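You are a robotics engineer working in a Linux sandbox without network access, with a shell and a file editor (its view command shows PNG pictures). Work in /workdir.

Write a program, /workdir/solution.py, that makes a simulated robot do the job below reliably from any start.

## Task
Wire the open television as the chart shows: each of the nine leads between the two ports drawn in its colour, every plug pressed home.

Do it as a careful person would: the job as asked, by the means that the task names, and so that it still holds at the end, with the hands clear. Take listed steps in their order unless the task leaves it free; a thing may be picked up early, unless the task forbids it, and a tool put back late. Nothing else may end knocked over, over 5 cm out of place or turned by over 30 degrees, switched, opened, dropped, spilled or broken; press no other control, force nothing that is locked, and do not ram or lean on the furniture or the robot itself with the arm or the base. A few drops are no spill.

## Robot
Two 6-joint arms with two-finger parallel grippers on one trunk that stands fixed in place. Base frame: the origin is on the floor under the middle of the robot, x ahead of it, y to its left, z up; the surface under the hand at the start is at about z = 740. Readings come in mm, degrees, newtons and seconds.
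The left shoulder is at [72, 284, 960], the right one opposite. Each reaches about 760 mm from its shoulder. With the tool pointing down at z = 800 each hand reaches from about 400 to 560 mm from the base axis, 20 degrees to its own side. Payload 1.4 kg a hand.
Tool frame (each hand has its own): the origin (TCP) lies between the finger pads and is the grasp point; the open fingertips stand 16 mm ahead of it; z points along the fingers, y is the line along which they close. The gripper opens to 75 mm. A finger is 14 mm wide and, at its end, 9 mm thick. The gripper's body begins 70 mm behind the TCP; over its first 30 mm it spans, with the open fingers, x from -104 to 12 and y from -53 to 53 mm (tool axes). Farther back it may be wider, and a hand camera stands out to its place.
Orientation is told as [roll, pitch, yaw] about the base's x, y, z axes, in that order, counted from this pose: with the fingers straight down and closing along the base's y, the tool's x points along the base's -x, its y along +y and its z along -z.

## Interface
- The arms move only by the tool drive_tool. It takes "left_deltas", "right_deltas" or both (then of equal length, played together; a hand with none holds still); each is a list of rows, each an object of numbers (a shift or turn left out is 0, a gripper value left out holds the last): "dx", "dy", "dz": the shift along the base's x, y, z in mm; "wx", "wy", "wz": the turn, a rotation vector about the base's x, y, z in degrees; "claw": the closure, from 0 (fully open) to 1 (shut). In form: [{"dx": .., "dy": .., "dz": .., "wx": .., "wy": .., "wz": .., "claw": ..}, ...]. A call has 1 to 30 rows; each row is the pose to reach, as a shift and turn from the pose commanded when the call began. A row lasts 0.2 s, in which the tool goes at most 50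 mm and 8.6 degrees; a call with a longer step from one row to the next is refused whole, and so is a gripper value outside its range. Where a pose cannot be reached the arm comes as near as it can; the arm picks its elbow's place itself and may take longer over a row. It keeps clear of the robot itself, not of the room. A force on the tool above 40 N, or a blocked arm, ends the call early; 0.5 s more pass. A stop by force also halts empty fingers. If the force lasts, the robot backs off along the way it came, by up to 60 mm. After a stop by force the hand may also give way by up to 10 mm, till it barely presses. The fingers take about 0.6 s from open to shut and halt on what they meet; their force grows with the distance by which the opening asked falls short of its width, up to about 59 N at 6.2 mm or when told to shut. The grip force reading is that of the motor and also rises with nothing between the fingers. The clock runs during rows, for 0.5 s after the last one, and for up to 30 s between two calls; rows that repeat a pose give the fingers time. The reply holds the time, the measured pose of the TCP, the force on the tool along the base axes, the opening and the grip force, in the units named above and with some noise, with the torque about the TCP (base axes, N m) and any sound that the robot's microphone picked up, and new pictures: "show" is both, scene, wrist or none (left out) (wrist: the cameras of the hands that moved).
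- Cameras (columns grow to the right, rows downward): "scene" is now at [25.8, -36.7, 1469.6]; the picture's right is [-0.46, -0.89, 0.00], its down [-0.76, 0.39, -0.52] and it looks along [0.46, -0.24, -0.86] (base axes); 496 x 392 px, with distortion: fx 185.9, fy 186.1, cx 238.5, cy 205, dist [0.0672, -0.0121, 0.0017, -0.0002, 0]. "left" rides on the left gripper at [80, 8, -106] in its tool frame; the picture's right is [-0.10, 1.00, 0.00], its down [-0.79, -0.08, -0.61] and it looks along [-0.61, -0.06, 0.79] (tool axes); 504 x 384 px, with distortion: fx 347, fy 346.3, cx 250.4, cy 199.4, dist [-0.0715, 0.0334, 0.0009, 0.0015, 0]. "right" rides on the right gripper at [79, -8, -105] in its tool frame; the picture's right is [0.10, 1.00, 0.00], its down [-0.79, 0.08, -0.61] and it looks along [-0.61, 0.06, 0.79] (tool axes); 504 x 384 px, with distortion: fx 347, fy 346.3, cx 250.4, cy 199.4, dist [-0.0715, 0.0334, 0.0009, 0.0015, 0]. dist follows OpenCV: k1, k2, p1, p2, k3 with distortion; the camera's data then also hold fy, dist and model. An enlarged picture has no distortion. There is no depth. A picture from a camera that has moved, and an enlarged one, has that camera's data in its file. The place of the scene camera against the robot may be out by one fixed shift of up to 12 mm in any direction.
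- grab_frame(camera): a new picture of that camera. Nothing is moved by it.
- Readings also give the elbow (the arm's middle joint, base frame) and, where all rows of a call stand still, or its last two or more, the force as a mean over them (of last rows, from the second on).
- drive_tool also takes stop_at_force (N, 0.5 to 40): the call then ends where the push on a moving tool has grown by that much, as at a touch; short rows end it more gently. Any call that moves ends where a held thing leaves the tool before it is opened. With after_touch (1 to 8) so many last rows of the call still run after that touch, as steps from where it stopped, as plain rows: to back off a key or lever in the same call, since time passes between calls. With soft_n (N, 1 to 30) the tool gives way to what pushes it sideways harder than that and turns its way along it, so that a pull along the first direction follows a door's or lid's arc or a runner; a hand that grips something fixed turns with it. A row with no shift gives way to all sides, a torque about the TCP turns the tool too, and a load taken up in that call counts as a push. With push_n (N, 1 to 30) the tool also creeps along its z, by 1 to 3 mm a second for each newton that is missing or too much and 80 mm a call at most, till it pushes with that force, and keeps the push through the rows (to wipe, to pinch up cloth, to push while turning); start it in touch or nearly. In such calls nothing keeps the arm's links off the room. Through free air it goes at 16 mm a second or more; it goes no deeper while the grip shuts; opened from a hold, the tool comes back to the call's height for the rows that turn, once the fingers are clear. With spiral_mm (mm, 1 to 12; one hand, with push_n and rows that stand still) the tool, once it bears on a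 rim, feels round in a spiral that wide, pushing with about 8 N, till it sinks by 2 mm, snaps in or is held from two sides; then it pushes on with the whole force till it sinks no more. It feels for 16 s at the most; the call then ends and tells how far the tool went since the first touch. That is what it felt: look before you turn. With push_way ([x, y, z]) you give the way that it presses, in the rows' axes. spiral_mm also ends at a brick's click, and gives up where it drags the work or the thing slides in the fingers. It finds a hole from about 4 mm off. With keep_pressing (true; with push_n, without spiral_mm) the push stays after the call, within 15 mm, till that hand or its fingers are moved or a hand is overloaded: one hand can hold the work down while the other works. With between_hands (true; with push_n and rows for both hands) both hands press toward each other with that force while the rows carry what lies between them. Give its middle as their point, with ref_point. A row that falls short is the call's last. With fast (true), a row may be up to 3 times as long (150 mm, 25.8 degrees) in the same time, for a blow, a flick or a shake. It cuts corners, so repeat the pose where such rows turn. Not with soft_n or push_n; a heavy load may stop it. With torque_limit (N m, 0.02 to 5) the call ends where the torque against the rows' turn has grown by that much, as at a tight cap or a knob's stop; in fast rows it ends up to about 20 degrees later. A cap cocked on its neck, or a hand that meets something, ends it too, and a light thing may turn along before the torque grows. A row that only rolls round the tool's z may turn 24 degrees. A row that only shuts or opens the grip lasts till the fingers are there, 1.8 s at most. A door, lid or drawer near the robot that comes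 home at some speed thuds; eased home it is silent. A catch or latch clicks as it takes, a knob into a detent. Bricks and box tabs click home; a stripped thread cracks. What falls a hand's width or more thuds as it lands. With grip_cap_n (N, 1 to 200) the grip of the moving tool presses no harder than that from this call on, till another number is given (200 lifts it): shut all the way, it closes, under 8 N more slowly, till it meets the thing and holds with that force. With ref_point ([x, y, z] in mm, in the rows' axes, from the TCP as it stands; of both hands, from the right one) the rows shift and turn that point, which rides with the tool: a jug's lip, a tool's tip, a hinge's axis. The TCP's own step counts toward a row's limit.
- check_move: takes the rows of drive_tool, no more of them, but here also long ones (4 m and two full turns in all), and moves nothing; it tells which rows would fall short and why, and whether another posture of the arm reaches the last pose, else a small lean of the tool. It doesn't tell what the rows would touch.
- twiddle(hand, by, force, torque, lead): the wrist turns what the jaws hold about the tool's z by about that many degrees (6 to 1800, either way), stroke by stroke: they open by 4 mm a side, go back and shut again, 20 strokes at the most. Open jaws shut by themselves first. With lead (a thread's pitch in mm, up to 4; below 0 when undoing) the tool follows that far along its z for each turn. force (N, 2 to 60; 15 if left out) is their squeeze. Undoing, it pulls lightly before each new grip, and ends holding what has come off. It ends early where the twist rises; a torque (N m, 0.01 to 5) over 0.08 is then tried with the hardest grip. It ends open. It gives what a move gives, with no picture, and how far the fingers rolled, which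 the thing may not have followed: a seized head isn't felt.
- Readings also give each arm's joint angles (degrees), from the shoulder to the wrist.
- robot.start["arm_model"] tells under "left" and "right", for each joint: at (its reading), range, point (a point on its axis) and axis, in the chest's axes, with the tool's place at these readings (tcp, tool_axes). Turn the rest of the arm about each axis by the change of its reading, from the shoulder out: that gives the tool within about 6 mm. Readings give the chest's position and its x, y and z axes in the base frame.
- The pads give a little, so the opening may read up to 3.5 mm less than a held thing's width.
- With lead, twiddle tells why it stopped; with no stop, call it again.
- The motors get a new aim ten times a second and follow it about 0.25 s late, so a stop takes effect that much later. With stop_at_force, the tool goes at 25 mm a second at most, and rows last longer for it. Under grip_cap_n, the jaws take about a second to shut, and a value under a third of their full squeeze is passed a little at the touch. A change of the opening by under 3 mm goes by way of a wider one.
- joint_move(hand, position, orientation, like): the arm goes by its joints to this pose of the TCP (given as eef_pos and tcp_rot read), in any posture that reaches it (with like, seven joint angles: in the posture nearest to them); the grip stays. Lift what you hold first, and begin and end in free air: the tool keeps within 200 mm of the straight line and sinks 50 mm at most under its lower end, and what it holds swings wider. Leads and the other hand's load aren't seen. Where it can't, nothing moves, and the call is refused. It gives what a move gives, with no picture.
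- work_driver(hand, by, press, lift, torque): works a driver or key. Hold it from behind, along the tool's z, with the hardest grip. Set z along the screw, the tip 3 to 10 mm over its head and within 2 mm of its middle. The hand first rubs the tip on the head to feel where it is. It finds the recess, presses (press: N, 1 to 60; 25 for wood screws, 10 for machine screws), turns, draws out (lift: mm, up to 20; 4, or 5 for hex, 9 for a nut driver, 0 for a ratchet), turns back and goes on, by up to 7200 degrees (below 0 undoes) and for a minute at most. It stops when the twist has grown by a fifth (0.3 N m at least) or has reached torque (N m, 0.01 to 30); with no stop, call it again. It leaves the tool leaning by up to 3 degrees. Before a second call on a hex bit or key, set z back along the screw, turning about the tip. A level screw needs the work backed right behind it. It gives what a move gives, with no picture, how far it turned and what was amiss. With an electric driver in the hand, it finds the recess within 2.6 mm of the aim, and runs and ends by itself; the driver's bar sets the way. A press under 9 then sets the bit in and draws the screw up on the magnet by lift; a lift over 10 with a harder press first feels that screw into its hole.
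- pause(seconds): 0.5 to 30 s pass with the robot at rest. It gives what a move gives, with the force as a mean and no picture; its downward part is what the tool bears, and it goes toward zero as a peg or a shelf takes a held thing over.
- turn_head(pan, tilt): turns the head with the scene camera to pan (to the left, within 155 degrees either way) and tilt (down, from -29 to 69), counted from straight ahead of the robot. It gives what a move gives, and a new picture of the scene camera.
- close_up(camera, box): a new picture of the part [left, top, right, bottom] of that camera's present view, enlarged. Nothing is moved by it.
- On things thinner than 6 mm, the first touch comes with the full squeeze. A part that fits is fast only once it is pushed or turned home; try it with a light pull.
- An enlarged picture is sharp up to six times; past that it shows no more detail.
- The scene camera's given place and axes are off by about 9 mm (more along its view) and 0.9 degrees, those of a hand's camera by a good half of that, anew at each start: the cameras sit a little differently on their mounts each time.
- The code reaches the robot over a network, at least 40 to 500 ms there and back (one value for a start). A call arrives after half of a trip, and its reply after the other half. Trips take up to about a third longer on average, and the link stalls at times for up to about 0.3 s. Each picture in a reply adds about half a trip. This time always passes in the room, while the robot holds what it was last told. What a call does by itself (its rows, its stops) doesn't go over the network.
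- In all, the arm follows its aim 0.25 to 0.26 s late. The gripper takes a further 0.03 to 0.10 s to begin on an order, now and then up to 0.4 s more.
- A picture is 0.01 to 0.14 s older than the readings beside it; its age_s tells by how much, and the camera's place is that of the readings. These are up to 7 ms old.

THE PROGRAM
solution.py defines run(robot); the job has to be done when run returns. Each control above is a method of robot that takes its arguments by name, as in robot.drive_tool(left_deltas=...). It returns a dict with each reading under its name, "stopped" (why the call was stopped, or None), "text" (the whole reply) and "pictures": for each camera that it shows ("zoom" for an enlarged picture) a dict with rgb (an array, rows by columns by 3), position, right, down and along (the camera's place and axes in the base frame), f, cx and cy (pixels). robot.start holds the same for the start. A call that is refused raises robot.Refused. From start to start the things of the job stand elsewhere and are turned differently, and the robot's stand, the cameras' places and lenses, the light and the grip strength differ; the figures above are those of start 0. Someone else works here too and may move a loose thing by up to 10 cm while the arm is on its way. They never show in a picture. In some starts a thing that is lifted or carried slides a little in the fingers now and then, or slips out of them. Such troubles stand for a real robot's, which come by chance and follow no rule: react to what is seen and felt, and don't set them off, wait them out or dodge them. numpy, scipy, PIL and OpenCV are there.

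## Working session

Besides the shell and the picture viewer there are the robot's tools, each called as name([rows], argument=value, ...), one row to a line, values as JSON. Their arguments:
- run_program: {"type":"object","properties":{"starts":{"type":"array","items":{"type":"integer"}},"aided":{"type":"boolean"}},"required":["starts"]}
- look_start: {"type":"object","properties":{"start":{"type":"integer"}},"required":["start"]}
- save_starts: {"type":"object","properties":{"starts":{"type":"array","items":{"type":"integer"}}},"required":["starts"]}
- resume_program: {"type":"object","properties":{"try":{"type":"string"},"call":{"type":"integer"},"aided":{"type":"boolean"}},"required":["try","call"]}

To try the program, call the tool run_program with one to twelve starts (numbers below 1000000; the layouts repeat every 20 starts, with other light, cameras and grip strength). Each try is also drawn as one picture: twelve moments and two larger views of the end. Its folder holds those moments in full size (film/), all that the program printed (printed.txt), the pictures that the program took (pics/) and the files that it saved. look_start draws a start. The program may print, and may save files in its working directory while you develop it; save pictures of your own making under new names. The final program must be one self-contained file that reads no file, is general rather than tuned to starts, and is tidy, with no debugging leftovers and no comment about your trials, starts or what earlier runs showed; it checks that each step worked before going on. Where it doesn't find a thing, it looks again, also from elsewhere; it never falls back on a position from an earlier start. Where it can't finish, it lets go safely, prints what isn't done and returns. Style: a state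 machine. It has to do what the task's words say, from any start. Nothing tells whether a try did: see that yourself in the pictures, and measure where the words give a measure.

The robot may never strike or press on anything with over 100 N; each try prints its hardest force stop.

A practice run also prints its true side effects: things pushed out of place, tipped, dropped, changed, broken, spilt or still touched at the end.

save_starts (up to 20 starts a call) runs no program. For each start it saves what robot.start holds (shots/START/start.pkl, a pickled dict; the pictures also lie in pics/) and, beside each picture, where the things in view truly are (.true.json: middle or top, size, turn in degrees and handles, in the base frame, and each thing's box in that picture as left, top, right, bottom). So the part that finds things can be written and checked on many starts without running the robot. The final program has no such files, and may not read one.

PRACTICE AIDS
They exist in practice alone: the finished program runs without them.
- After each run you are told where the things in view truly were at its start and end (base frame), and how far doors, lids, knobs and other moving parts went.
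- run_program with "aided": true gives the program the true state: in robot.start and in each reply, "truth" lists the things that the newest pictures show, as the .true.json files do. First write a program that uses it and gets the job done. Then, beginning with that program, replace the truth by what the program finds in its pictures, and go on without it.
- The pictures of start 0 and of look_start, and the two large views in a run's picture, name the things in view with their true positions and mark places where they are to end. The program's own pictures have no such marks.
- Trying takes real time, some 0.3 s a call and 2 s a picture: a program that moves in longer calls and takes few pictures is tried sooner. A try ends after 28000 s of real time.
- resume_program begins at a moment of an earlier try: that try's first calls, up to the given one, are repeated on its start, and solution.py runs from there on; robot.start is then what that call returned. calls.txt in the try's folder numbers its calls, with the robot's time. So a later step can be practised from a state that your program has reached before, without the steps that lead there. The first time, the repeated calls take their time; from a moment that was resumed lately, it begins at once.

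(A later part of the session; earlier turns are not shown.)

```bash
cd /workdir; ls; ls dev; ls runs | tail -20; wc -l dev/p*.py dev/e25.py dev/e22lib.py dev/ecommon.py dev/etools.py
```

```text
dev
pics
runs
shots
solution.py
start0
a.png
all.py
b.png
ba0.pkl
ba0.py
ba1.pkl
ba1.py
boxes.py
boxes.txt
cal.pkl
dv.py
e1.py
e10.py
e11.py
e12.py
e13.py
e14.py
e15.py
e16.py
e17.py
e18.py
e19.py
e2.py
e20.py
e21.py
e22.py
e22lib.py
e23.py
e24.py
e25.py
e3.py
e4.py
e5.py
e6.py
e7.py
e8.py
e9.py
ecommon.py
etools.py
fing.py
fing2.py
fitrect.py
hd.py
held.py
held2.py
kin0.py
lay.py
layouts.pkl
lg.sh
lib.py
m.py
m0.png
m12.png
m18.png
m6.png
mk.sh
mont.py
np3.py
old_p3.py
ortho.py
ov.py
p0_dbg.py
p1_geom.py
p2_tv.py
p3_plug.py
p4_hand.py
p5_arm.py
p6_work.py
plate.pkl
plate.py
plate2.py
reach.py
reg.pkl
reg.py
shape.py
t.py
t1.py
t2.py
v.sh
zv.py
029_start9
030_start0
030_start11
030_start12
030_start2
030_start3
030_start9
031_start2
032_start0
032_start2
033_start2
034_start2
035_start0
035_start11
035_start2
035_start3
035_start4
035_start5
035_start7
035_start9
   20 dev/p0_dbg.py
  239 dev/p1_geom.py
  102 dev/p2_tv.py
  147 dev/p3_plug.py
   83 dev/p4_hand.py
  170 dev/p5_arm.py
  111 dev/p6_work.py
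   16 dev/plate.py
   18 dev/plate2.py
  136 dev/e25.py
   73 dev/e22lib.py
   84 dev/ecommon.py
   53 dev/etools.py
 1252 total
```

```bash
cd /workdir/dev; cat p0_dbg.py p1_geom.py p2_tv.py
```

```text
import numpy as np
np.set_printoptions(precision=1,suppress=True,linewidth=200)
def show(T): return np.r_[T[:3,3],turn_of(T[:3,:3])].round(1)
def showd(T): return np.r_[T[:3,3],turn_of(T[:3,:3]@DOWN)].round(1)
_LOG=None
def P(*a):
    global _LOG
    if _LOG is None: _LOG=open('log.txt','w')
    print(*a,file=_LOG,flush=True)
def log(*a):
    if a[0]=='  drive':
        _,arm,n,o,r=a
        extra=[l for l in r['text'].split('\n') if not l.startswith(('left_','right_','chest','head pan','clock','left joints','right joints','Picture','picture')) and l.strip()]
        P(f"  #{getattr(arm.rig,'calls',0)} {arm.name[0]} t={r['clock']:.0f} n={n}",showd(arm.tool()),'F',arm.get('force'),'w',arm.get('grip_width'),arm.get('grip_force'),' | '.join(extra)[:330])
    else: P(*a)
def truth(r,name):
    P('   truth',[(t['centre'],t['yaw'],t.get('tilt')) for t in r.get('truth',[]) if t['name']==name])
COL=[None]
def trace(arm,txt):
    t=held_truth(arm,COL[0]);P('     T',txt,'true',t and t[2],'grip',arm.get('grip_force'))
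import cv2
import numpy as np
from scipy.spatial.transform import Rotation

# ---------------------------------------------------------------- geometry
# Poses are 4 x 4 matrices; lengths are in mm and angles in degrees.

UP = np.array([0.0, 0.0, 1.0])


def pose(p=(0, 0, 0), R=None):
    T = np.eye(4)
    T[:3, 3] = p
    if R is not None:
        T[:3, :3] = R
    return T


def turn(vector):
    """The rotation matrix of a rotation vector."""
    return Rotation.from_rotvec(np.radians(vector)).as_matrix()


def turn_of(R):
    return np.degrees(Rotation.from_matrix(R).as_rotvec())


def rx(a):
    c, s = np.cos(np.radians(a)), np.sin(np.radians(a))
    return np.array([[1, 0, 0], [0, c, -s], [0, s, c]])


def ry(a):
    c, s = np.cos(np.radians(a)), np.sin(np.radians(a))
    return np.array([[c, 0, s], [0, 1, 0], [-s, 0, c]])


def rz(a):
    c, s = np.cos(np.radians(a)), np.sin(np.radians(a))
    return np.array([[c, -s, 0], [s, c, 0], [0, 0, 1]])


def inv(T):
    return pose(-T[:3, :3].T @ T[:3, 3], T[:3, :3].T)


def apply(T, points):
    return np.asarray(points, float) @ T[:3, :3].T + T[:3, 3]


def norm(v):
    return np.linalg.norm(v, axis=-1)


def unit(v):
    v = np.asarray(v, float)
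    return v / np.maximum(norm(v), 1e-9)[..., None]


def heading(v):
    return np.degrees(np.arctan2(v[1], v[0]))


def wrap(a):
    return (a + 180) % 360 - 180


def lattice(*axes):
    """All combinations of the given values, one to a row."""
    return np.stack(np.meshgrid(*axes, indexing="ij"), -1).reshape(-1, len(axes)).astype(float)


def span(reach, step):
    return np.arange(-round(reach / step), round(reach / step) + 1) * step


def nudge(x, about):
    """The motion that shifts by x[:3] and turns by x[3:] about a point."""
    R = turn(x[3:])
    return pose(about - R @ about + x[:3], R)


class Picture:
    """A picture with its camera, whose pose is T."""

    def __init__(self, data):
        self.rgb = np.asarray(data["rgb"])
        self.size = np.array(self.rgb.shape[1::-1])
        axes = np.column_stack([data["right"], data["down"], data["along"]])
        self.T = pose(data["position"], Rotation.from_matrix(axes).as_matrix())
        self.f = np.array([data["f"], data.get("fy", data["f"])], float)
        self.c = np.array([data["cx"], data["cy"]], float)
        self.dist = np.array(data.get("dist", np.zeros(5)), float)
        self.log = np.log(cv2.GaussianBlur(self.rgb.astype(np.float32), (0, 0), 0.7) + 12)
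        self.mask = np.zeros(self.rgb.shape[:2], np.uint8)

    @property
    def eye(self):
        return self.T[:3, 3]

    def project(self, points):
        q = (np.asarray(points, float) - self.eye) @ self.T[:3, :3]
        depth = np.maximum(q[..., 2], 1e-3)
        x, y = np.clip(q[..., 0] / depth, -2, 2), np.clip(q[..., 1] / depth, -2, 2)
        if self.dist.any():
            k1, k2, p1, p2, k3 = self.dist
            r = x * x + y * y
            g = 1 + r * (k1 + r * (k2 + r * k3))
            x, y = x * g + 2 * p1 * x * y + p2 * (r + 2 * x * x), y * g + p1 * (r + 2 * y * y) + 2 * p2 * x * y
        return np.stack([x, y], -1) * self.f + self.c

    def rays(self, pixels):
        xy = (np.asarray(pixels, float).reshape(-1, 2) - self.c) / self.f
        if self.dist.any():
            xy = cv2.undistortPointsIter(xy[:, None], np.eye(3), self.dist, None, None, (3, 30, 1e-8))[:, 0]
        return unit(np.c_[xy, np.ones(len(xy))] @ self.T[:3, :3].T)

    def on_plane(self, pixels, frame, z):
        """Where the pixels' rays meet the level z of a frame, in that frame."""
        eye, rays = apply(inv(frame), self.eye), self.rays(pixels) @ frame[:3, :3]
        return eye + rays * ((z - eye[2]) / np.minimum(rays[:, 2:], -1e-3))

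    def inside(self, uv, margin=0):
        return ((uv >= margin) & (uv <= self.size - 1 - margin)).all(-1)

    def hide(self, points, margin=0):
        """Marks what lies behind the convex body of these points as not to be used."""
        hull = cv2.convexHull(np.round(self.project(points)).astype(np.int32))
        cv2.fillConvexPoly(self.mask, hull, 1)
        if margin:
            cv2.polylines(self.mask, [hull], True, 1, 2 * margin)

    def shows(self, uv, margin=0):
        return self.inside(uv, margin) & (sample(self.mask, uv) == 0)


def sample(image, uv):
    """The image's values at pixels of any array shape."""
    flat = np.asarray(uv, np.float32).reshape(-1, 2)
    count, width = len(flat), 1024
    flat = np.concatenate([flat, np.zeros((-count % width or width, 2), np.float32)]).reshape(-1, width, 2)
    out = cv2.remap(image, flat, None, cv2.INTER_LINEAR, borderMode=cv2.BORDER_REPLICATE)
    return out.reshape(-1, *image.shape[2:])[:count].reshape(uv.shape[:-1] + image.shape[2:])


class Edges:
    """Points on a model's edges: place, tangent, outward direction and the step in log colour from outside to inside."""

    def __init__(self):
        self.rows = []

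    def line(self, a, b, out, step, gap, trim=0.0):
        a, b = np.array(a, float), np.array(b, float)
        length = norm(b - a) - 2 * trim
        count = max(int(round(length / gap)), 1)
        for k in range(count):
            along = trim + length * (k + 0.5) / count
            self.rows.append(np.r_[a + unit(b - a) * along, unit(b - a), out, step])

    def rectangle(self, x0, x1, y0, y1, z, step, gap, trim):
        self.line((x0, y0, z), (x0, y1, z), (-1, 0, 0), step, gap, trim)
        self.line((x1, y0, z), (x1, y1, z), (1, 0, 0), step, gap, trim)
        self.line((x0, y0, z), (x1, y0, z), (0, -1, 0), step, gap, trim)
        self.line((x0, y1, z), (x1, y1, z), (0, 1, 0), step, gap, trim)

    def done(self):
        return np.array(self.rows)


def edge_pixels(pic, T, edges):
    """The pixels of a model's edge points and their outward normals in the picture."""
    P = apply(T, edges[:, :3])
    uv = pic.project(P)
    along = unit(pic.project(P + 0.2 * edges[:, 3:6] @ T[:3, :3].T) - uv)
    normal = along[:, ::-1] * [1, -1]
    outward = pic.project(P + 0.2 * edges[:, 6:9] @ T[:3, :3].T) - uv
    return uv, normal * np.where((normal * outward).sum(1) < 0, -1, 1)[:, None]


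def contrast(change, step):
    """How strongly a change of log colour goes the expected way; with a step of zero, any way counts."""
    return np.where(step.any(-1), (change * step).sum(-1), 0.5 * norm(change))


def seek_edges(pic, uv, normal, step, reach):
    """Looks along each normal for the expected colour step. Gives the offset in pixels and the step's strength."""
    offsets = np.arange(-reach - 2, reach + 3.0)
    side = normal[:, None, ::-1] * [1, -1]
    line = uv[:, None] + offsets[None, :, None] * normal[:, None]
    colours = sum(sample(pic.log, line + k * side) for k in (-1, 0, 1)) / 3
    slope = contrast(colours[:, :-2] - colours[:, 2:], step[:, None])
    near = 1 - 0.5 * (offsets[2:-2] / (reach + 1)) ** 2
    peak = (slope[:, 1:-1] >= slope[:, :-2]) & (slope[:, 1:-1] >= slope[:, 2:])
    best = (np.where(peak, np.sqrt(np.maximum(slope[:, 1:-1], 0)), 0) * near).argmax(1)
    rows = np.arange(len(uv))
    a, b, c = slope[rows, best], slope[rows, best + 1], slope[rows, best + 2]
    fine = np.clip(0.5 * (a - c) / np.minimum(a - 2 * b + c, -1e-6), -0.5, 0.5)
    return offsets[best + 2] + fine, np.where(peak[rows, best], b, 0)


def score_shifts(pic, T, edges, shifts, gap, cap=0.3):
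    """How well a model's edges fit the picture at each shift of its pose T, probing a gap of pixels to both sides."""
    normal = edge_pixels(pic, T, edges)[1]
    uv = pic.project(apply(T, edges[:, :3]) + shifts[:, None])
    change = sample(pic.log, uv - gap * normal) - sample(pic.log, uv + gap * normal)
    return (np.clip(contrast(change, edges[:, 9:12]), -cap, cap) * pic.inside(uv)).mean(1) / cap


def fit_edges(pic, T, edges, spread, reaches, about=None, prior=None, floor=0.06):
    """Moves a model's pose T till its edges lie on those of the picture.

    spread: how far each of the six freedoms (in the model's axes, turns about a point) may be from
    the prior. Gives the pose, the share of the edge points that fit, and each freedom's uncertainty.
    """
    about = edges[:, :3].mean(0) if about is None else np.array(about, float)
    prior = T if prior is None else prior
    spread = np.maximum(np.array(spread, float), 1e-3)
    share, doubt = 0.0, spread
    for reach in reaches:
        uv, normal = edge_pixels(pic, T, edges)
        use = pic.shows(uv, 3)
        if use.sum() < 6:
            return T, 0.0, spread
        uv, normal, part = uv[use], normal[use], edges[use]
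        miss, strength = seek_edges(pic, uv, normal, part[:, 9:12], reach)
        moved = [pic.project(apply(T @ nudge(d, about), part[:, :3])) for d in 0.05 * np.eye(6)]
        J = np.stack([((m - uv) * normal).sum(1) / 0.05 for m in moved], 1)
        weight = np.clip(strength / floor - 1, 0, 1)
        away = inv(prior) @ T
        away = np.r_[apply(away, about) - about, turn_of(away[:3, :3])]
        x, noise = np.zeros(6), max(reach / 2.5, 1.0)
        for scale in (2.0, 1.4, 1.0, 0.7, 0.5, 0.5):
            w = weight / (1 + ((miss - J @ x) / (scale * noise)) ** 2) ** 2 / noise ** 2
            H = J.T @ (J * w[:, None]) + np.diag(spread ** -2.0)
            x = np.linalg.solve(H, J.T @ (w * miss) - away / spread ** 2)
        T = T @ nudge(x, about)
        share = float((weight * (abs(miss - J @ x) < 1.5 * noise)).mean())
        doubt = np.sqrt(np.diag(np.linalg.inv(H)))
    return T, share, doubt


# ---------------------------------------------------------------- the television
# The set's frame: x away from its speakers' edge, y along that edge, z = 0 at the ports' tops.

BOARD_Z = -11.5
GREEN, AMBER, BLUE = (-0.45, 0.75, -0.3), (0.55, 0.15, -0.7), (-0.55, -0.15, 0.7)
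BLACK, WHITE = (-0.33, -0.33, -0.33), (0.33, 0.33, 0.33)
BOARDS = [  # x from, x to, y from, y to, z, colour against the chassis
    (54.2, 184.2, -54, 116, BOARD_Z, GREEN),
    (54, 184.5, 155.8, 306, BOARD_Z, AMBER),
    (201, 229.5, 222.6, 279, BOARD_Z, WHITE),
    (200.5, 230.5, 56, 186, BOARD_Z, GREEN),
    (201.5, 230.3, -69, -19, BOARD_Z, BLUE),
    (92, 176.4, -94, -70, BOARD_Z, AMBER),
    (-17, 9, 62, 114, BOARD_Z, GREEN),
    (-19.2, 19.2, -88.2, 16, -13.5, BLACK),
    (-19.2, 19.2, 153.8, 258, -13.5, BLACK),
    (-16.3, 16.3, 268.5, 324.5, -13.5, BLACK),
]
SOCKETS = np.array([  # x, y and the width of the plug that fits
    (0, 0, 11), (-4, 80, 11), (0, 170, 11), (0, 286, 14), (70, 6, 11), (70, 52, 11),
    (70, 98, 11), (70, 284, 14), (104, -36, 14), (124, 98, 18), (124, 174, 18), (152, -82, 14),
    (168, -6, 14), (168, 58, 18), (166, 284, 11), (215, -50, 14), (215, 128, 18), (215, 244, 11),
], float)
SLOT_DEPTH, SLOT_PLAY = 5.6, 2.4  # a slot's size along x; how much narrower than its plug's body it is


def board_edges():
    edges = Edges()
    for *outline, colour in BOARDS:
        edges.rectangle(*outline, colour, gap=7, trim=3)
    return edges.done()


def slot_edges(sockets, gap=2.5):
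    edges = Edges()
    for x, y, width in sockets:
        a, b = SLOT_DEPTH / 2 + 0.25, (width - SLOT_PLAY) / 2 + 0.25
        edges.rectangle(x - a, x + a, y - b, y + b, 0, BLACK, gap, trim=0.8)
    return edges.done()


BOARD_EDGES = board_edges()
SET_EDGES = np.vstack([BOARD_EDGES, slot_edges(SOCKETS)])


def search_set(pic, T, reach, yaws):
    """Slides and turns the set in its own plane to where the boards' colours fit best."""
    cell, low, high = 2.0, np.array([-25.0, -100.0]), np.array([237.0, 330.0])
    shape = tuple(((high - low) / cell).astype(int))
    model = np.zeros((*shape, 3), np.float32)
    for x0, x1, y0, y1, _, colour in BOARDS:
        (i0, j0), (i1, j1) = np.round((np.array([[x0, y0], [x1, y1]]) - low) / cell).astype(int)
        model[i0:i1, j0:j1] = colour

    def detail(image):
        return cv2.GaussianBlur(image, (0, 0), 1) - cv2.GaussianBlur(image, (0, 0), 5)

    model, pad = detail(model), int(reach / cell)
    i, j = np.meshgrid(np.arange(-pad, shape[0] + pad), np.arange(-pad, shape[1] + pad), indexing="ij")
    grid = np.dstack([low[0] + (i + 0.5) * cell, low[1] + (j + 0.5) * cell, np.full(i.shape, BOARD_Z)])
    pivot = np.append((low + high) / 2, 0)
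    best = -np.inf, T
    for yaw in yaws:
        turned = T @ nudge(np.array([0, 0, 0, 0, 0, yaw], float), pivot)
        uv = pic.project(apply(turned, grid))
        seen = pic.shows(uv).astype(np.uint8)
        flat = np.clip(detail(sample(pic.log, uv)), -0.2, 0.2) * cv2.erode(seen, np.ones((5, 5), np.uint8))[..., None]
        score = cv2.matchTemplate(flat, model, cv2.TM_CCORR)
        a, b = np.unravel_index(score.argmax(), score.shape)
        if score[a, b] > best[0]:
            best = score[a, b], turned @ pose([(a - pad) * cell, (b - pad) * cell, 0])
    return best[1]


def locate_set(pic, T, reach=30, yaws=(-6, -3, 0, 3, 6), spread=(20, 20, 15, 4, 4, 5)):
    """The set's pose from one picture and a guess T, with the share of its edges that fit and its uncertainty."""
    start = search_set(pic, T, reach, yaws) if reach else T
    about = pic.on_plane(pic.c * [1, 0.7], start, 0)[0]
    rough = fit_edges(pic, start, BOARD_EDGES, spread, (12, 8, 5), about)[0]
    return fit_edges(pic, rough, SET_EDGES, spread, (4, 3, 2), about, prior=start)


CHASSIS = (-27, 237, -100, 332, -18)  # x from, x to, y from, y to, top
TRAY_Z = -44.0
PARTS = np.array([  # what stands up from the boards
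    (100, 136, 16, 48, 1), (163, 177, 197, 238, 3), (100, 136, 212, 243, 3), (109, 131, 273, 295, -3),
    (64, 76, 173, 212, 3), (65, 77, 231, 253, -2), (135, 161, -50, -30, -4),
] + [(x - 6.5, x + 6.5, y - w / 2 - 1, y + w / 2 + 1, 0) for x, y, w in SOCKETS])
FLOORS = np.array([CHASSIS] + [board[:5] for board in BOARDS])


def top_of(boxes, points, margin=0.0):
    """The height of the highest box under each point."""
    x, y = np.asarray(points)[..., 0, None], np.asarray(points)[..., 1, None]
    over = (x > boxes[:, 0] - margin) & (x < boxes[:, 1] + margin) & (y > boxes[:, 2] - margin) & (y < boxes[:, 3] + margin)
    return np.where(over, boxes[:, 4], TRAY_Z).max(-1)


def mouth(socket):
    return SOCKETS[socket] * [1, 1, 0]
```

```bash
cd /workdir/dev; cat p3_plug.py p4_hand.py p5_arm.py
```

```text
# ---------------------------------------------------------------- plugs
# A plug's frame: the origin at the tip of its tongue, z the way it goes in, y along its width.

TONGUE, PLUG_LENGTH, PLUG_THICKNESS = 7.5, 24.2, 9.0
COLOURS = {
    "yellow": (225, 195, 45), "blue": (45, 75, 175), "brown": (100, 55, 40),
    "green": (35, 135, 55), "white": (200, 200, 198), "pink": (215, 95, 150),
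    "purple": (115, 50, 170), "red": (190, 35, 35), "orange": (220, 105, 30),
}


def chroma(log):
    return log - np.mean(log, axis=-1, keepdims=True)


def hue_of(colour):
    """The direction in log colour in which a lead stands out."""
    return np.array(WHITE) if colour == "white" else unit(chroma(np.log(np.array(COLOURS[colour]) + 12.0)))


def slab(x, y, z, bevel=0.0):
    """The corners of a level rectangle about the z axis, with its corners cut off."""
    return np.vstack([lattice([-x, x], [bevel - y, y - bevel], [z]), lattice([bevel - x, x - bevel], [-y, y], [z])])


def plug_parts(width):
    """The corners of a plug's body, collar and tongue."""
    x, y = PLUG_THICKNESS / 2, width / 2
    body = np.vstack([slab(x - 0.8, y - 0.8, -7.5), slab(x, y, -8.3, 0.8), slab(x, y, -23.4, 0.8), slab(x - 0.8, y - 0.8, -24.2)])
    collar = np.vstack([slab(x + 0.35, y + 0.35, -21.8, 0.3), slab(x + 0.35, y + 0.35, -23.6, 0.3)])
    tongue = np.vstack([slab(2.32, y - 1.28, -7.5), slab(2.32, y - 1.28, -1.35), slab(1.47, y - 2.13, 0)])
    return body, collar, tongue


def plug_edges(pic, T, colour, width, gap=1.0):
    """The outline of a plug as the picture's camera sees it at the pose T."""
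    eye = apply(inv(T), pic.eye)
    parts = plug_parts(width)
    pixels = [pic.project(apply(T, part)).astype(np.float32) for part in parts]
    rings = [cv2.convexHull(uv, returnPoints=False)[:, 0] for uv in pixels]
    from_behind = eye[2] < -TONGUE
    covers = ([1] if from_behind else [1, 2], [0], [0] if from_behind else [])
    hue, rows = hue_of(colour), []
    for k, (part, ring) in enumerate(zip(parts, rings)):
        for a, b in zip(part[ring], part[np.roll(ring, -1)]):
            count = int(norm(b - a) / gap - 0.2)
            out = unit(np.cross(b - a, a - eye))
            out = out * np.sign(out @ (a - part.mean(0)))
            for point in a + np.outer(np.arange(count) + 0.5, b - a) / max(count, 1):
                uv = pic.project(apply(T, point))
                within = [cv2.pointPolygonTest(pixels[j][rings[j]], tuple(uv), False) > 0 for j in range(3)]
                if any(within[j] for j in covers[k]) or (point[2] < -21 and abs(point[1]) < 2.5):
                    continue
                step = hue if k < 2 else -hue * within[0]
                if colour == "white" and (k == 2 or within[2]):
                    step = np.zeros(3)
                rows.append(np.r_[point, unit(b - a), out, step])
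    return np.array(rows)


def fit_plug(pic, guesses, shifts, colour, width, spread):
    """Tries each pose at each shift and refines the best ones. Gives the pose, how well it fits (0 to 1) and its doubt."""
    scale = pic.f[0] / norm(guesses[0][:3, 3] - pic.eye)
    ranked = []
    for T in guesses:
        edges = plug_edges(pic, T, colour, width, 1.5)
        edges = edges[pic.shows(pic.project(apply(T, edges[:, :3]))) | (edges[:, 2] > -TONGUE)]
        score = score_shifts(pic, T, edges, shifts, max(0.8 * scale, 1.2))
        ranked.append((score.max(), pose(shifts[score.argmax()]) @ T))
    ranked.sort(key=lambda item: -item[0])
    best = None
    for _, start in ranked[:3]:
        T = start
        for reach in (1.2, 0.7, 0.35):
            edges = plug_edges(pic, T, colour, width)
            T, share, doubt = fit_edges(pic, T, edges, spread, [max(round(reach * scale), 2)] * 2, (0, 0, -12), start, 0.04)
        if best is None or share > best[1]:
            best = T, share, doubt
    return best


# ---------------------------------------------------------------- a plug between the fingers
# The pads leave it three freedoms: where its pivot lies between them (two), and its angle about their common axis.

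PIVOT = 17.5  # from a plug's tip to where it is gripped


def held_pose(pivot, angle):
    """A plug's pose in the tool frame. At an angle of 0 it points along the fingers; above 0, toward the camera's side."""
    return pose(pivot, ry(angle)) @ pose([0, 0, PIVOT])


def pivot_of(held):
    return apply(held, [0, 0, -PIVOT])


def angle_of(held):
    return np.degrees(np.arctan2(held[0, 2], held[2, 2]))


def held_clues(pic, tool, pivot, across, levels, colour, width):
    """How much each level across the camera's view looks like a held plug's tip, its body's front edge, and its back."""
    ys = span(width / 2 - 2.2, 0.25)
    uv = pic.project(apply(tool, pivot + levels[:, None, None] * across + ys[:, None] * [0, 1, 0]))
    patch = cv2.blur(sample(pic.log, uv), (3, 1))

    def beside(image, near, far):
        sums = np.cumsum(np.pad(image, [(far + 1, far)] + [(0, 0)] * (image.ndim - 1), "edge"), 0)
        count, size = len(image), far - near + 1
        return (sums[size:count + size] - sums[:count]) / size, (sums[-count:] - sums[-count - size:-size]) / size

    back, front = beside(patch, 1, 4)
    step = norm(back - front)
    edge = step / (step + 0.25)
    tint = chroma(patch)
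    plain = np.clip(2 - norm(tint) / 0.17, -1, 1) * np.clip((patch.mean(-1) - 3.4) / 0.4, 0.3, 1)
    body = plain if colour == "white" else np.clip(np.minimum(tint @ hue_of(colour) / 0.12 - 1.5, (unit(tint) @ hue_of(colour) - 0.8) / 0.1), -1, 1)
    (plain_back, plain_front), (body_back, body_front) = beside(plain, 1, 12), beside(body, 1, 12)
    tip = edge + (plain_back - plain_front) / 4 + np.minimum(plain_back, 0) / 2
    shoulder = edge + (body_back - body_front) / 4 + (np.minimum(body_back, 0) + np.minimum(plain_front, 0)) / 2
    rear = edge + (body_front - body_back) / 4 + np.minimum(body_front, 0) / 2
    return np.array([tip.mean(1), shoulder.mean(1), rear[:, abs(ys) > min(2.5, width / 2 - 3.2)].mean(1)])


def measure_held(views, held, angles, slide, colour, width):
    """A held plug's pose from views (a picture and the tool's pose each), and how clear it is (0 to 1).

    The pivot's distance from the camera doesn't show, and stays as it is in the guess.
    """
    pivot = pivot_of(held)
    eye = apply(inv(views[0][1]), views[0][0].eye) * [1, 0, 1]
    ray, distance = unit(pivot - eye), norm(pivot - eye)
    across = np.array([ray[2], 0, -ray[0]])
    levels = span(26, 0.1)
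    clues = np.mean([held_clues(pic, tool, pivot, across, levels, colour, width) for pic, tool in views], 0)
    body, collar, tongue = plug_parts(width)
    shifts, best = span(3 * slide, 0.05), (-np.inf, held, 0)
    for angle in angles:
        rays = [apply(held_pose(pivot, angle), part) - eye for part in (tongue, np.vstack([body, collar]))]
        tip, solid = [distance * (r @ across) / (r @ ray) for r in rays]
        score = sum(np.interp(level + shifts, levels, clue) for level, clue in zip((tip.max(), solid.max(), solid.min()), clues)) / 3
        likely = score - 0.03 * (shifts / slide) ** 2
        if likely.max() > best[0]:
            best = likely.max(), held_pose(pivot + shifts[likely.argmax()] * across, angle), score[likely.argmax()]
    return best[1:]


# ---------------------------------------------------------------- the hand and the arm's reach

DOWN = np.diag([-1.0, 1.0, -1.0])  # the tool's axes with the fingers straight down
SIDES = {"left": 1, "right": -1}
OPENING = 75.0
FINGERTIP = 16.0
FINGER = np.array([  # the corners of a finger as it shows, in the tool frame, y counted from its inner face
    (6.75, 0, 13.2), (6.75, 2.25, 13.2), (7.2, 6.7, -13.7), (7.9, 21.4, -50.6), (-7.3, 0, 13.2), (-44.3, 0, -38.1),
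    (-7.3, 2.25, 13.2), (6.4, 23, -60), (6.4, 0, -60), (-60, 0, -60), (-60, 10, -60), (7.2, 0, -13.7),
])
PALM = lattice([-104, 14], [-62, 62], [-100, -60])
HAND_BALLS = np.array([(0, 0, 8, 8), (81, 8, -117, 24), (-3, 48, -42, 20), (-3, -48, -42, 20), (-71, 0, -54, 62)], float)
PLATE_MIDDLE, PLATE_HALF = np.array([50, 0, 830]), np.array([110, 432, 20])
JOINT_LOW = np.array([-148, -88, 13.8, -88, 2, -118.0])
JOINT_HIGH = np.array([173, 118, 175, 88, 178, 118.0])


def finger(side, opening):
    return (FINGER + [0, opening / 2, 0]) * [1, side, 1]


def finger_edges(opening):
    edges = Edges()
    for side in (-1, 1):
        tip, outer, knee, shoulder, back, rear = finger(side, opening)[:6]
        edges.line(outer, knee, (0, side, 0), BLACK, 3, 1.5)
        edges.line(knee, knee + 0.75 * (shoulder - knee), (0, side, 0), BLACK, 4, 3)
        edges.line(tip, outer, (1, 0, 1), BLACK, 0.55)
        edges.line(back, back + 0.6 * (rear - back), (0, -side, 0), BLACK, 5, 2)
    return edges.done()


def find_mount(pic, tool, opening):
    """The hand camera's pose in the tool frame, from where the open fingers show in its picture."""
    edges = finger_edges(opening)
    shifts = lattice(span(16, 1), span(10, 1), span(17, 1))
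    best = shifts[score_shifts(pic, tool, edges, shifts @ tool[:3, :3].T, 1.5).argmax()]
    T, share, _ = fit_edges(pic, tool @ pose(best), edges, (4, 4, 4, 0.4, 0.4, 0.4), (3, 2, 2))
    return inv(T) @ pic.T, share


def joints_for(hand, T):
    """The six joint angles that give the tool this pose in the base frame, or None."""
    s, R = SIDES[hand], T[:3, :3]
    wrist = T[:3, 3] - 166.3 * R[:, 2] - 44 * R[:, 0] - [60, 300 * s, 960]
    yaw = heading(wrist)
    z = rz(-yaw) @ R[:, 2]
    pitch, lean = np.degrees(np.arctan2(-z[0], -z[2])), np.degrees(np.arcsin(np.clip(z[1], -1, 1)))
    roll = heading((rx(-lean) @ ry(-pitch) @ rz(-yaw) @ R @ DOWN)[:, 0])
    joint = rz(-yaw) @ wrist + ry(pitch) @ [0, 0, 74] - [20, 0, 0]
    upper, fore = 264, np.hypot(245, 60)
    cosine = (joint @ joint - upper ** 2 - fore ** 2) / (2 * upper * fore)
    if abs(cosine) > 1:
        return None
    bend = np.arccos(cosine)
    shoulder = np.degrees(np.arctan2(joint[0], joint[2]) - np.arctan2(fore * np.sin(bend), upper + fore * cosine))
    elbow = np.degrees(bend + np.arctan2(60, 245))
    return np.array([-s * yaw, shoulder, elbow, pitch - shoulder - elbow + 180, 90 + s * lean, s * roll])


def joint_margin(hand, T):
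    """How many degrees the joint nearest to its end has left at this pose."""
    q = joints_for(hand, T)
    return -90.0 if q is None else float(np.minimum(q - JOINT_LOW, JOINT_HIGH - q).min())


def pose_at(hand, q):
    """The tool's pose in the base frame at these joint angles."""
    s = SIDES[hand]
    yaw, pitch = rz(-s * q[0]), ry(q[1] + q[2] + q[3] - 180)
    R = yaw @ pitch @ rx(s * (q[4] - 90)) @ rz(s * q[5]) @ DOWN
    wrist = [20, 0, 0] + ry(q[1]) @ ([0, 0, 264] + ry(q[2]) @ [-60, 0, 245]) - pitch @ [0, 0, 74]
    return pose(yaw @ wrist + [60, 300 * s, 960] + 166.3 * R[:, 2] + 44 * R[:, 0], R)


def clearance(hand, T):
    """How far the hand keeps from the robot's own base plate and from the foot of its arm."""
    centres = apply(T, HAND_BALLS[:, :3] * [1, SIDES[hand], 1])
    plate = norm(np.maximum(abs(centres - PLATE_MIDDLE) - PLATE_HALF, 0))
    foot = np.hypot(np.maximum(norm(abs(centres[:, :2] - [60, 0]) - [0, 300]) - 58, 0), np.maximum(centres[:, 2] - 1000, 0))
    return float((np.minimum(plate, foot) - HAND_BALLS[:, 3]).min())


# ---------------------------------------------------------------- moving and looking

DEAD_BAND = np.array([0.25, -0.45, 0.45, -0.35, 0.32, 0.32])  # how far friction holds each joint off its aim
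SHAKE = np.array([2.6, -2.3, 2.0, -1.7, 1.4, -1.1, 0.8, -0.5, 0.2, 0])


class Rig:
    """The robot, its latest readings, and the pose of its base in the set's frame."""

    def __init__(self, robot):
        self.robot, self.reply, self.base = robot, robot.start, np.eye(4)
        self.arms = {name: Arm(self, name) for name in SIDES}

    def call(self, control, **arguments):
        reply = getattr(self.robot, control)(**arguments)
        if "clock" in reply:
            self.reply = reply
        return reply

    def picture(self, camera, box=None):
        """A new picture, enlarged if a box is given, with its camera as the robot reads it."""
        if box is None:
            return Picture(self.call("grab_frame", camera=camera)["pictures"][camera])
        return Picture(self.call("close_up", camera=camera, box=[int(round(v)) for v in box])["pictures"]["zoom"])


def box_round(pic, points, most=6.0):
    """The part of a picture, in its proportions, that holds these points."""
    uv = pic.project(points)
    low, high = uv.min(0), uv.max(0)
    half = pic.size / 2 * np.clip(((high - low) / pic.size).max(), 1 / most, 1)
    centre = np.clip((low + high) / 2, half, pic.size - half)
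    return np.r_[centre - half, centre + half]


class Arm:
    """One arm. Its poses are in the set's frame: the readings, corrected by what its camera saw last."""

    def __init__(self, rig, name):
        self.rig, self.name = rig, name
        self.shift, self.tilt = np.zeros(3), np.eye(3)
        self.aim = self.read()
        self.camera = Picture(rig.reply["pictures"][name])
        self.told_mount = inv(self.read()) @ self.camera.T
        self.mount, self.mount_share = find_mount(self.camera, self.read(), self.get("grip_width"))

    def get(self, reading):
        return np.array(self.rig.reply[f"{self.name}_{reading}"], float)

    def read(self):
        return pose(self.get("eef_pos"), Rotation.from_euler("xyz", self.get("tcp_rot"), degrees=True).as_matrix() @ DOWN)

    def corrected(self, read):
        return self.rig.base @ pose(read[:3, 3] + self.shift, self.tilt @ read[:3, :3])

    def as_read(self, T):
        T = inv(self.rig.base) @ T
        return pose(T[:3, 3] - self.shift, self.tilt.T @ T[:3, :3])

    def tool(self):
        return self.corrected(self.read())

    def look(self, points=None):
        """A picture of the hand's camera, enlarged round the points if any are given, with the hand masked."""
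        self.camera.T = self.tool() @ self.mount
        pic = self.rig.picture(self.name, None if points is None else box_round(self.camera, points))
        tool = self.corrected(pic.T @ inv(self.told_mount))
        pic.T = tool @ self.mount
        for side in (-1, 1):
            pic.hide(apply(tool, finger(side, self.get("grip_width"))), int(pic.f[0] / 170))
        pic.hide(apply(tool, PALM))
        return pic

    def correct(self, motion):
        """Takes it that the tool's true pose is this motion of the one believed so far."""
        true, read = inv(self.rig.base) @ motion @ self.tool(), self.read()
        self.shift, self.tilt = true[:3, 3] - read[:3, 3], true[:3, :3] @ read[:3, :3].T

    def sight_set(self, held=None, near=False):
        """Corrects the readings by a picture of the set; `near` if they were so corrected close by. Tells whether it fitted."""
        pic = self.look()
        if held is not None:
            pic.hide(apply(self.tool() @ held, plug_parts(18)[0]), 2)
        for reach in (0, 20, 70) if near else (20, 70):
            T, share, doubt = locate_set(pic, np.eye(4), reach)
            log("sight", reach, show(inv(self.tool()) @ inv(T) @ self.tool()), round(share, 2), doubt)
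            if share > 0.6:
                self.correct(inv(T))
                return True
        return False

    def joints(self, T):
        return joints_for(self.name, self.as_read(T))

    def room(self, T):
        """How well the arm reaches a pose: below zero it is too near a joint's end or the robot's own body."""
        T = self.as_read(T)
        return min(joint_margin(self.name, T) - 4, (clearance(self.name, T) - 10) / 2)

    def eased(self, T):
        """The pose, leant away from the arm's foot or toward it as little as it takes to be within reach."""
        out = unit((T[:3, 3] - apply(self.rig.base, [60, 300 * SIDES[self.name], 0])) * [1, 1, 0])
        leant = [pose(T[:3, 3], turn(a * np.cross(out, UP)) @ T[:3, :3]) for a in sorted(range(-30, 61, 5), key=abs)]
        return max(leant, key=lambda T: min(self.room(T), 3))

    def follow(self, track, opening=None, **options):
        """Commands one row for each pose, given as the arm reads it. Gives the text of the replies."""
        text = ""
        for first in range(0, len(track), 30):
            batch = track[first:first + 30]
            steps = [np.r_[T[:3, 3] - self.aim[:3, 3], turn_of(T[:3, :3] @ self.aim[:3, :3].T)] for T in batch]
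            rows = [dict(zip(("dx", "dy", "dz", "wx", "wy", "wz"), map(float, step))) for step in steps]
            if opening is not None:
                rows[0]["claw"] = 1 - opening / OPENING
            reply = self.rig.call("drive_tool", **{f"{self.name}_deltas": rows}, **options)
            self.aim, text = batch[-1], text + reply["text"]
            log("  drive", self, len(rows), options, reply)
            if reply["stopped"] or "out of reach" in reply["text"]:
                self.aim = self.read()
                break
        return text

    def track(self, goals, pace):
        """The way through the poses with all joints turning evenly, in steps of so many mm at most."""
        track, last = [], self.aim
        for goal in map(self.as_read, goals):
            a, b = joints_for(self.name, last), joints_for(self.name, goal)

            def between(k):
                if a is None or b is None:
                    spin = turn_of(goal[:3, :3] @ last[:3, :3].T)
                    return pose((1 - k) * last[:3, 3] + k * goal[:3, 3], turn(k * spin) @ last[:3, :3])
                return pose_at(self.name, (1 - k) * a + k * b)

            steps = [inv(between(k)) @ between(k + 0.1) for k in np.arange(10) / 10]
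            count = int(10 * max(max(norm(T[:3, 3]) / pace, norm(turn_of(T[:3, :3])) / 7.5) for T in steps)) + 1
            track += [between(k / count) for k in range(1, count + 1)]
            last = goal
        return track

    def move(self, *goals, pace=40.0, **options):
        return self.follow(self.track(goals, pace), **options)

    def shaken(self, read, strength):
        q = joints_for(self.name, read)
        return read if q is None else pose_at(self.name, q + strength * DEAD_BAND)

    def settle(self, goal, tolerance=1.0, tries=3, pace=20.0, **options):
        """Goes to a pose in free air and works the joints' friction off by a dying shake. Gives the miss."""
        for _ in range(tries):
            track = self.track([goal], pace)
            self.follow(track + [self.shaken(track[-1], s) for s in SHAKE], **options)
            miss = self.read()[:3, 3] - self.aim[:3, 3]
            self.aim = pose(miss * (1 if norm(miss) > 2.5 else 0.5)) @ self.aim
            spin = turn_of(self.read()[:3, :3] @ self.aim[:3, :3].T)
            self.aim[:3, :3] = turn(spin * (1 if norm(spin) > 1 else 0.5)) @ self.aim[:3, :3]
            if norm(miss) < tolerance:
                break
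        return norm(miss)

    def shove(self, shift, spin=(0, 0, 0), about=(0, 0, 0)):
        """Moves the commanded pose on, turning about a point of the tool. What the hand presses with stays."""
        aim = self.corrected(self.aim)
        return self.move(nudge(np.r_[shift, spin], apply(aim, about)) @ aim, pace=3)

    def grip(self, opening, force=None):
        self.follow([self.aim], opening, **({} if force is None else {"grip_cap_n": force}))
        return self.get("grip_width")
```

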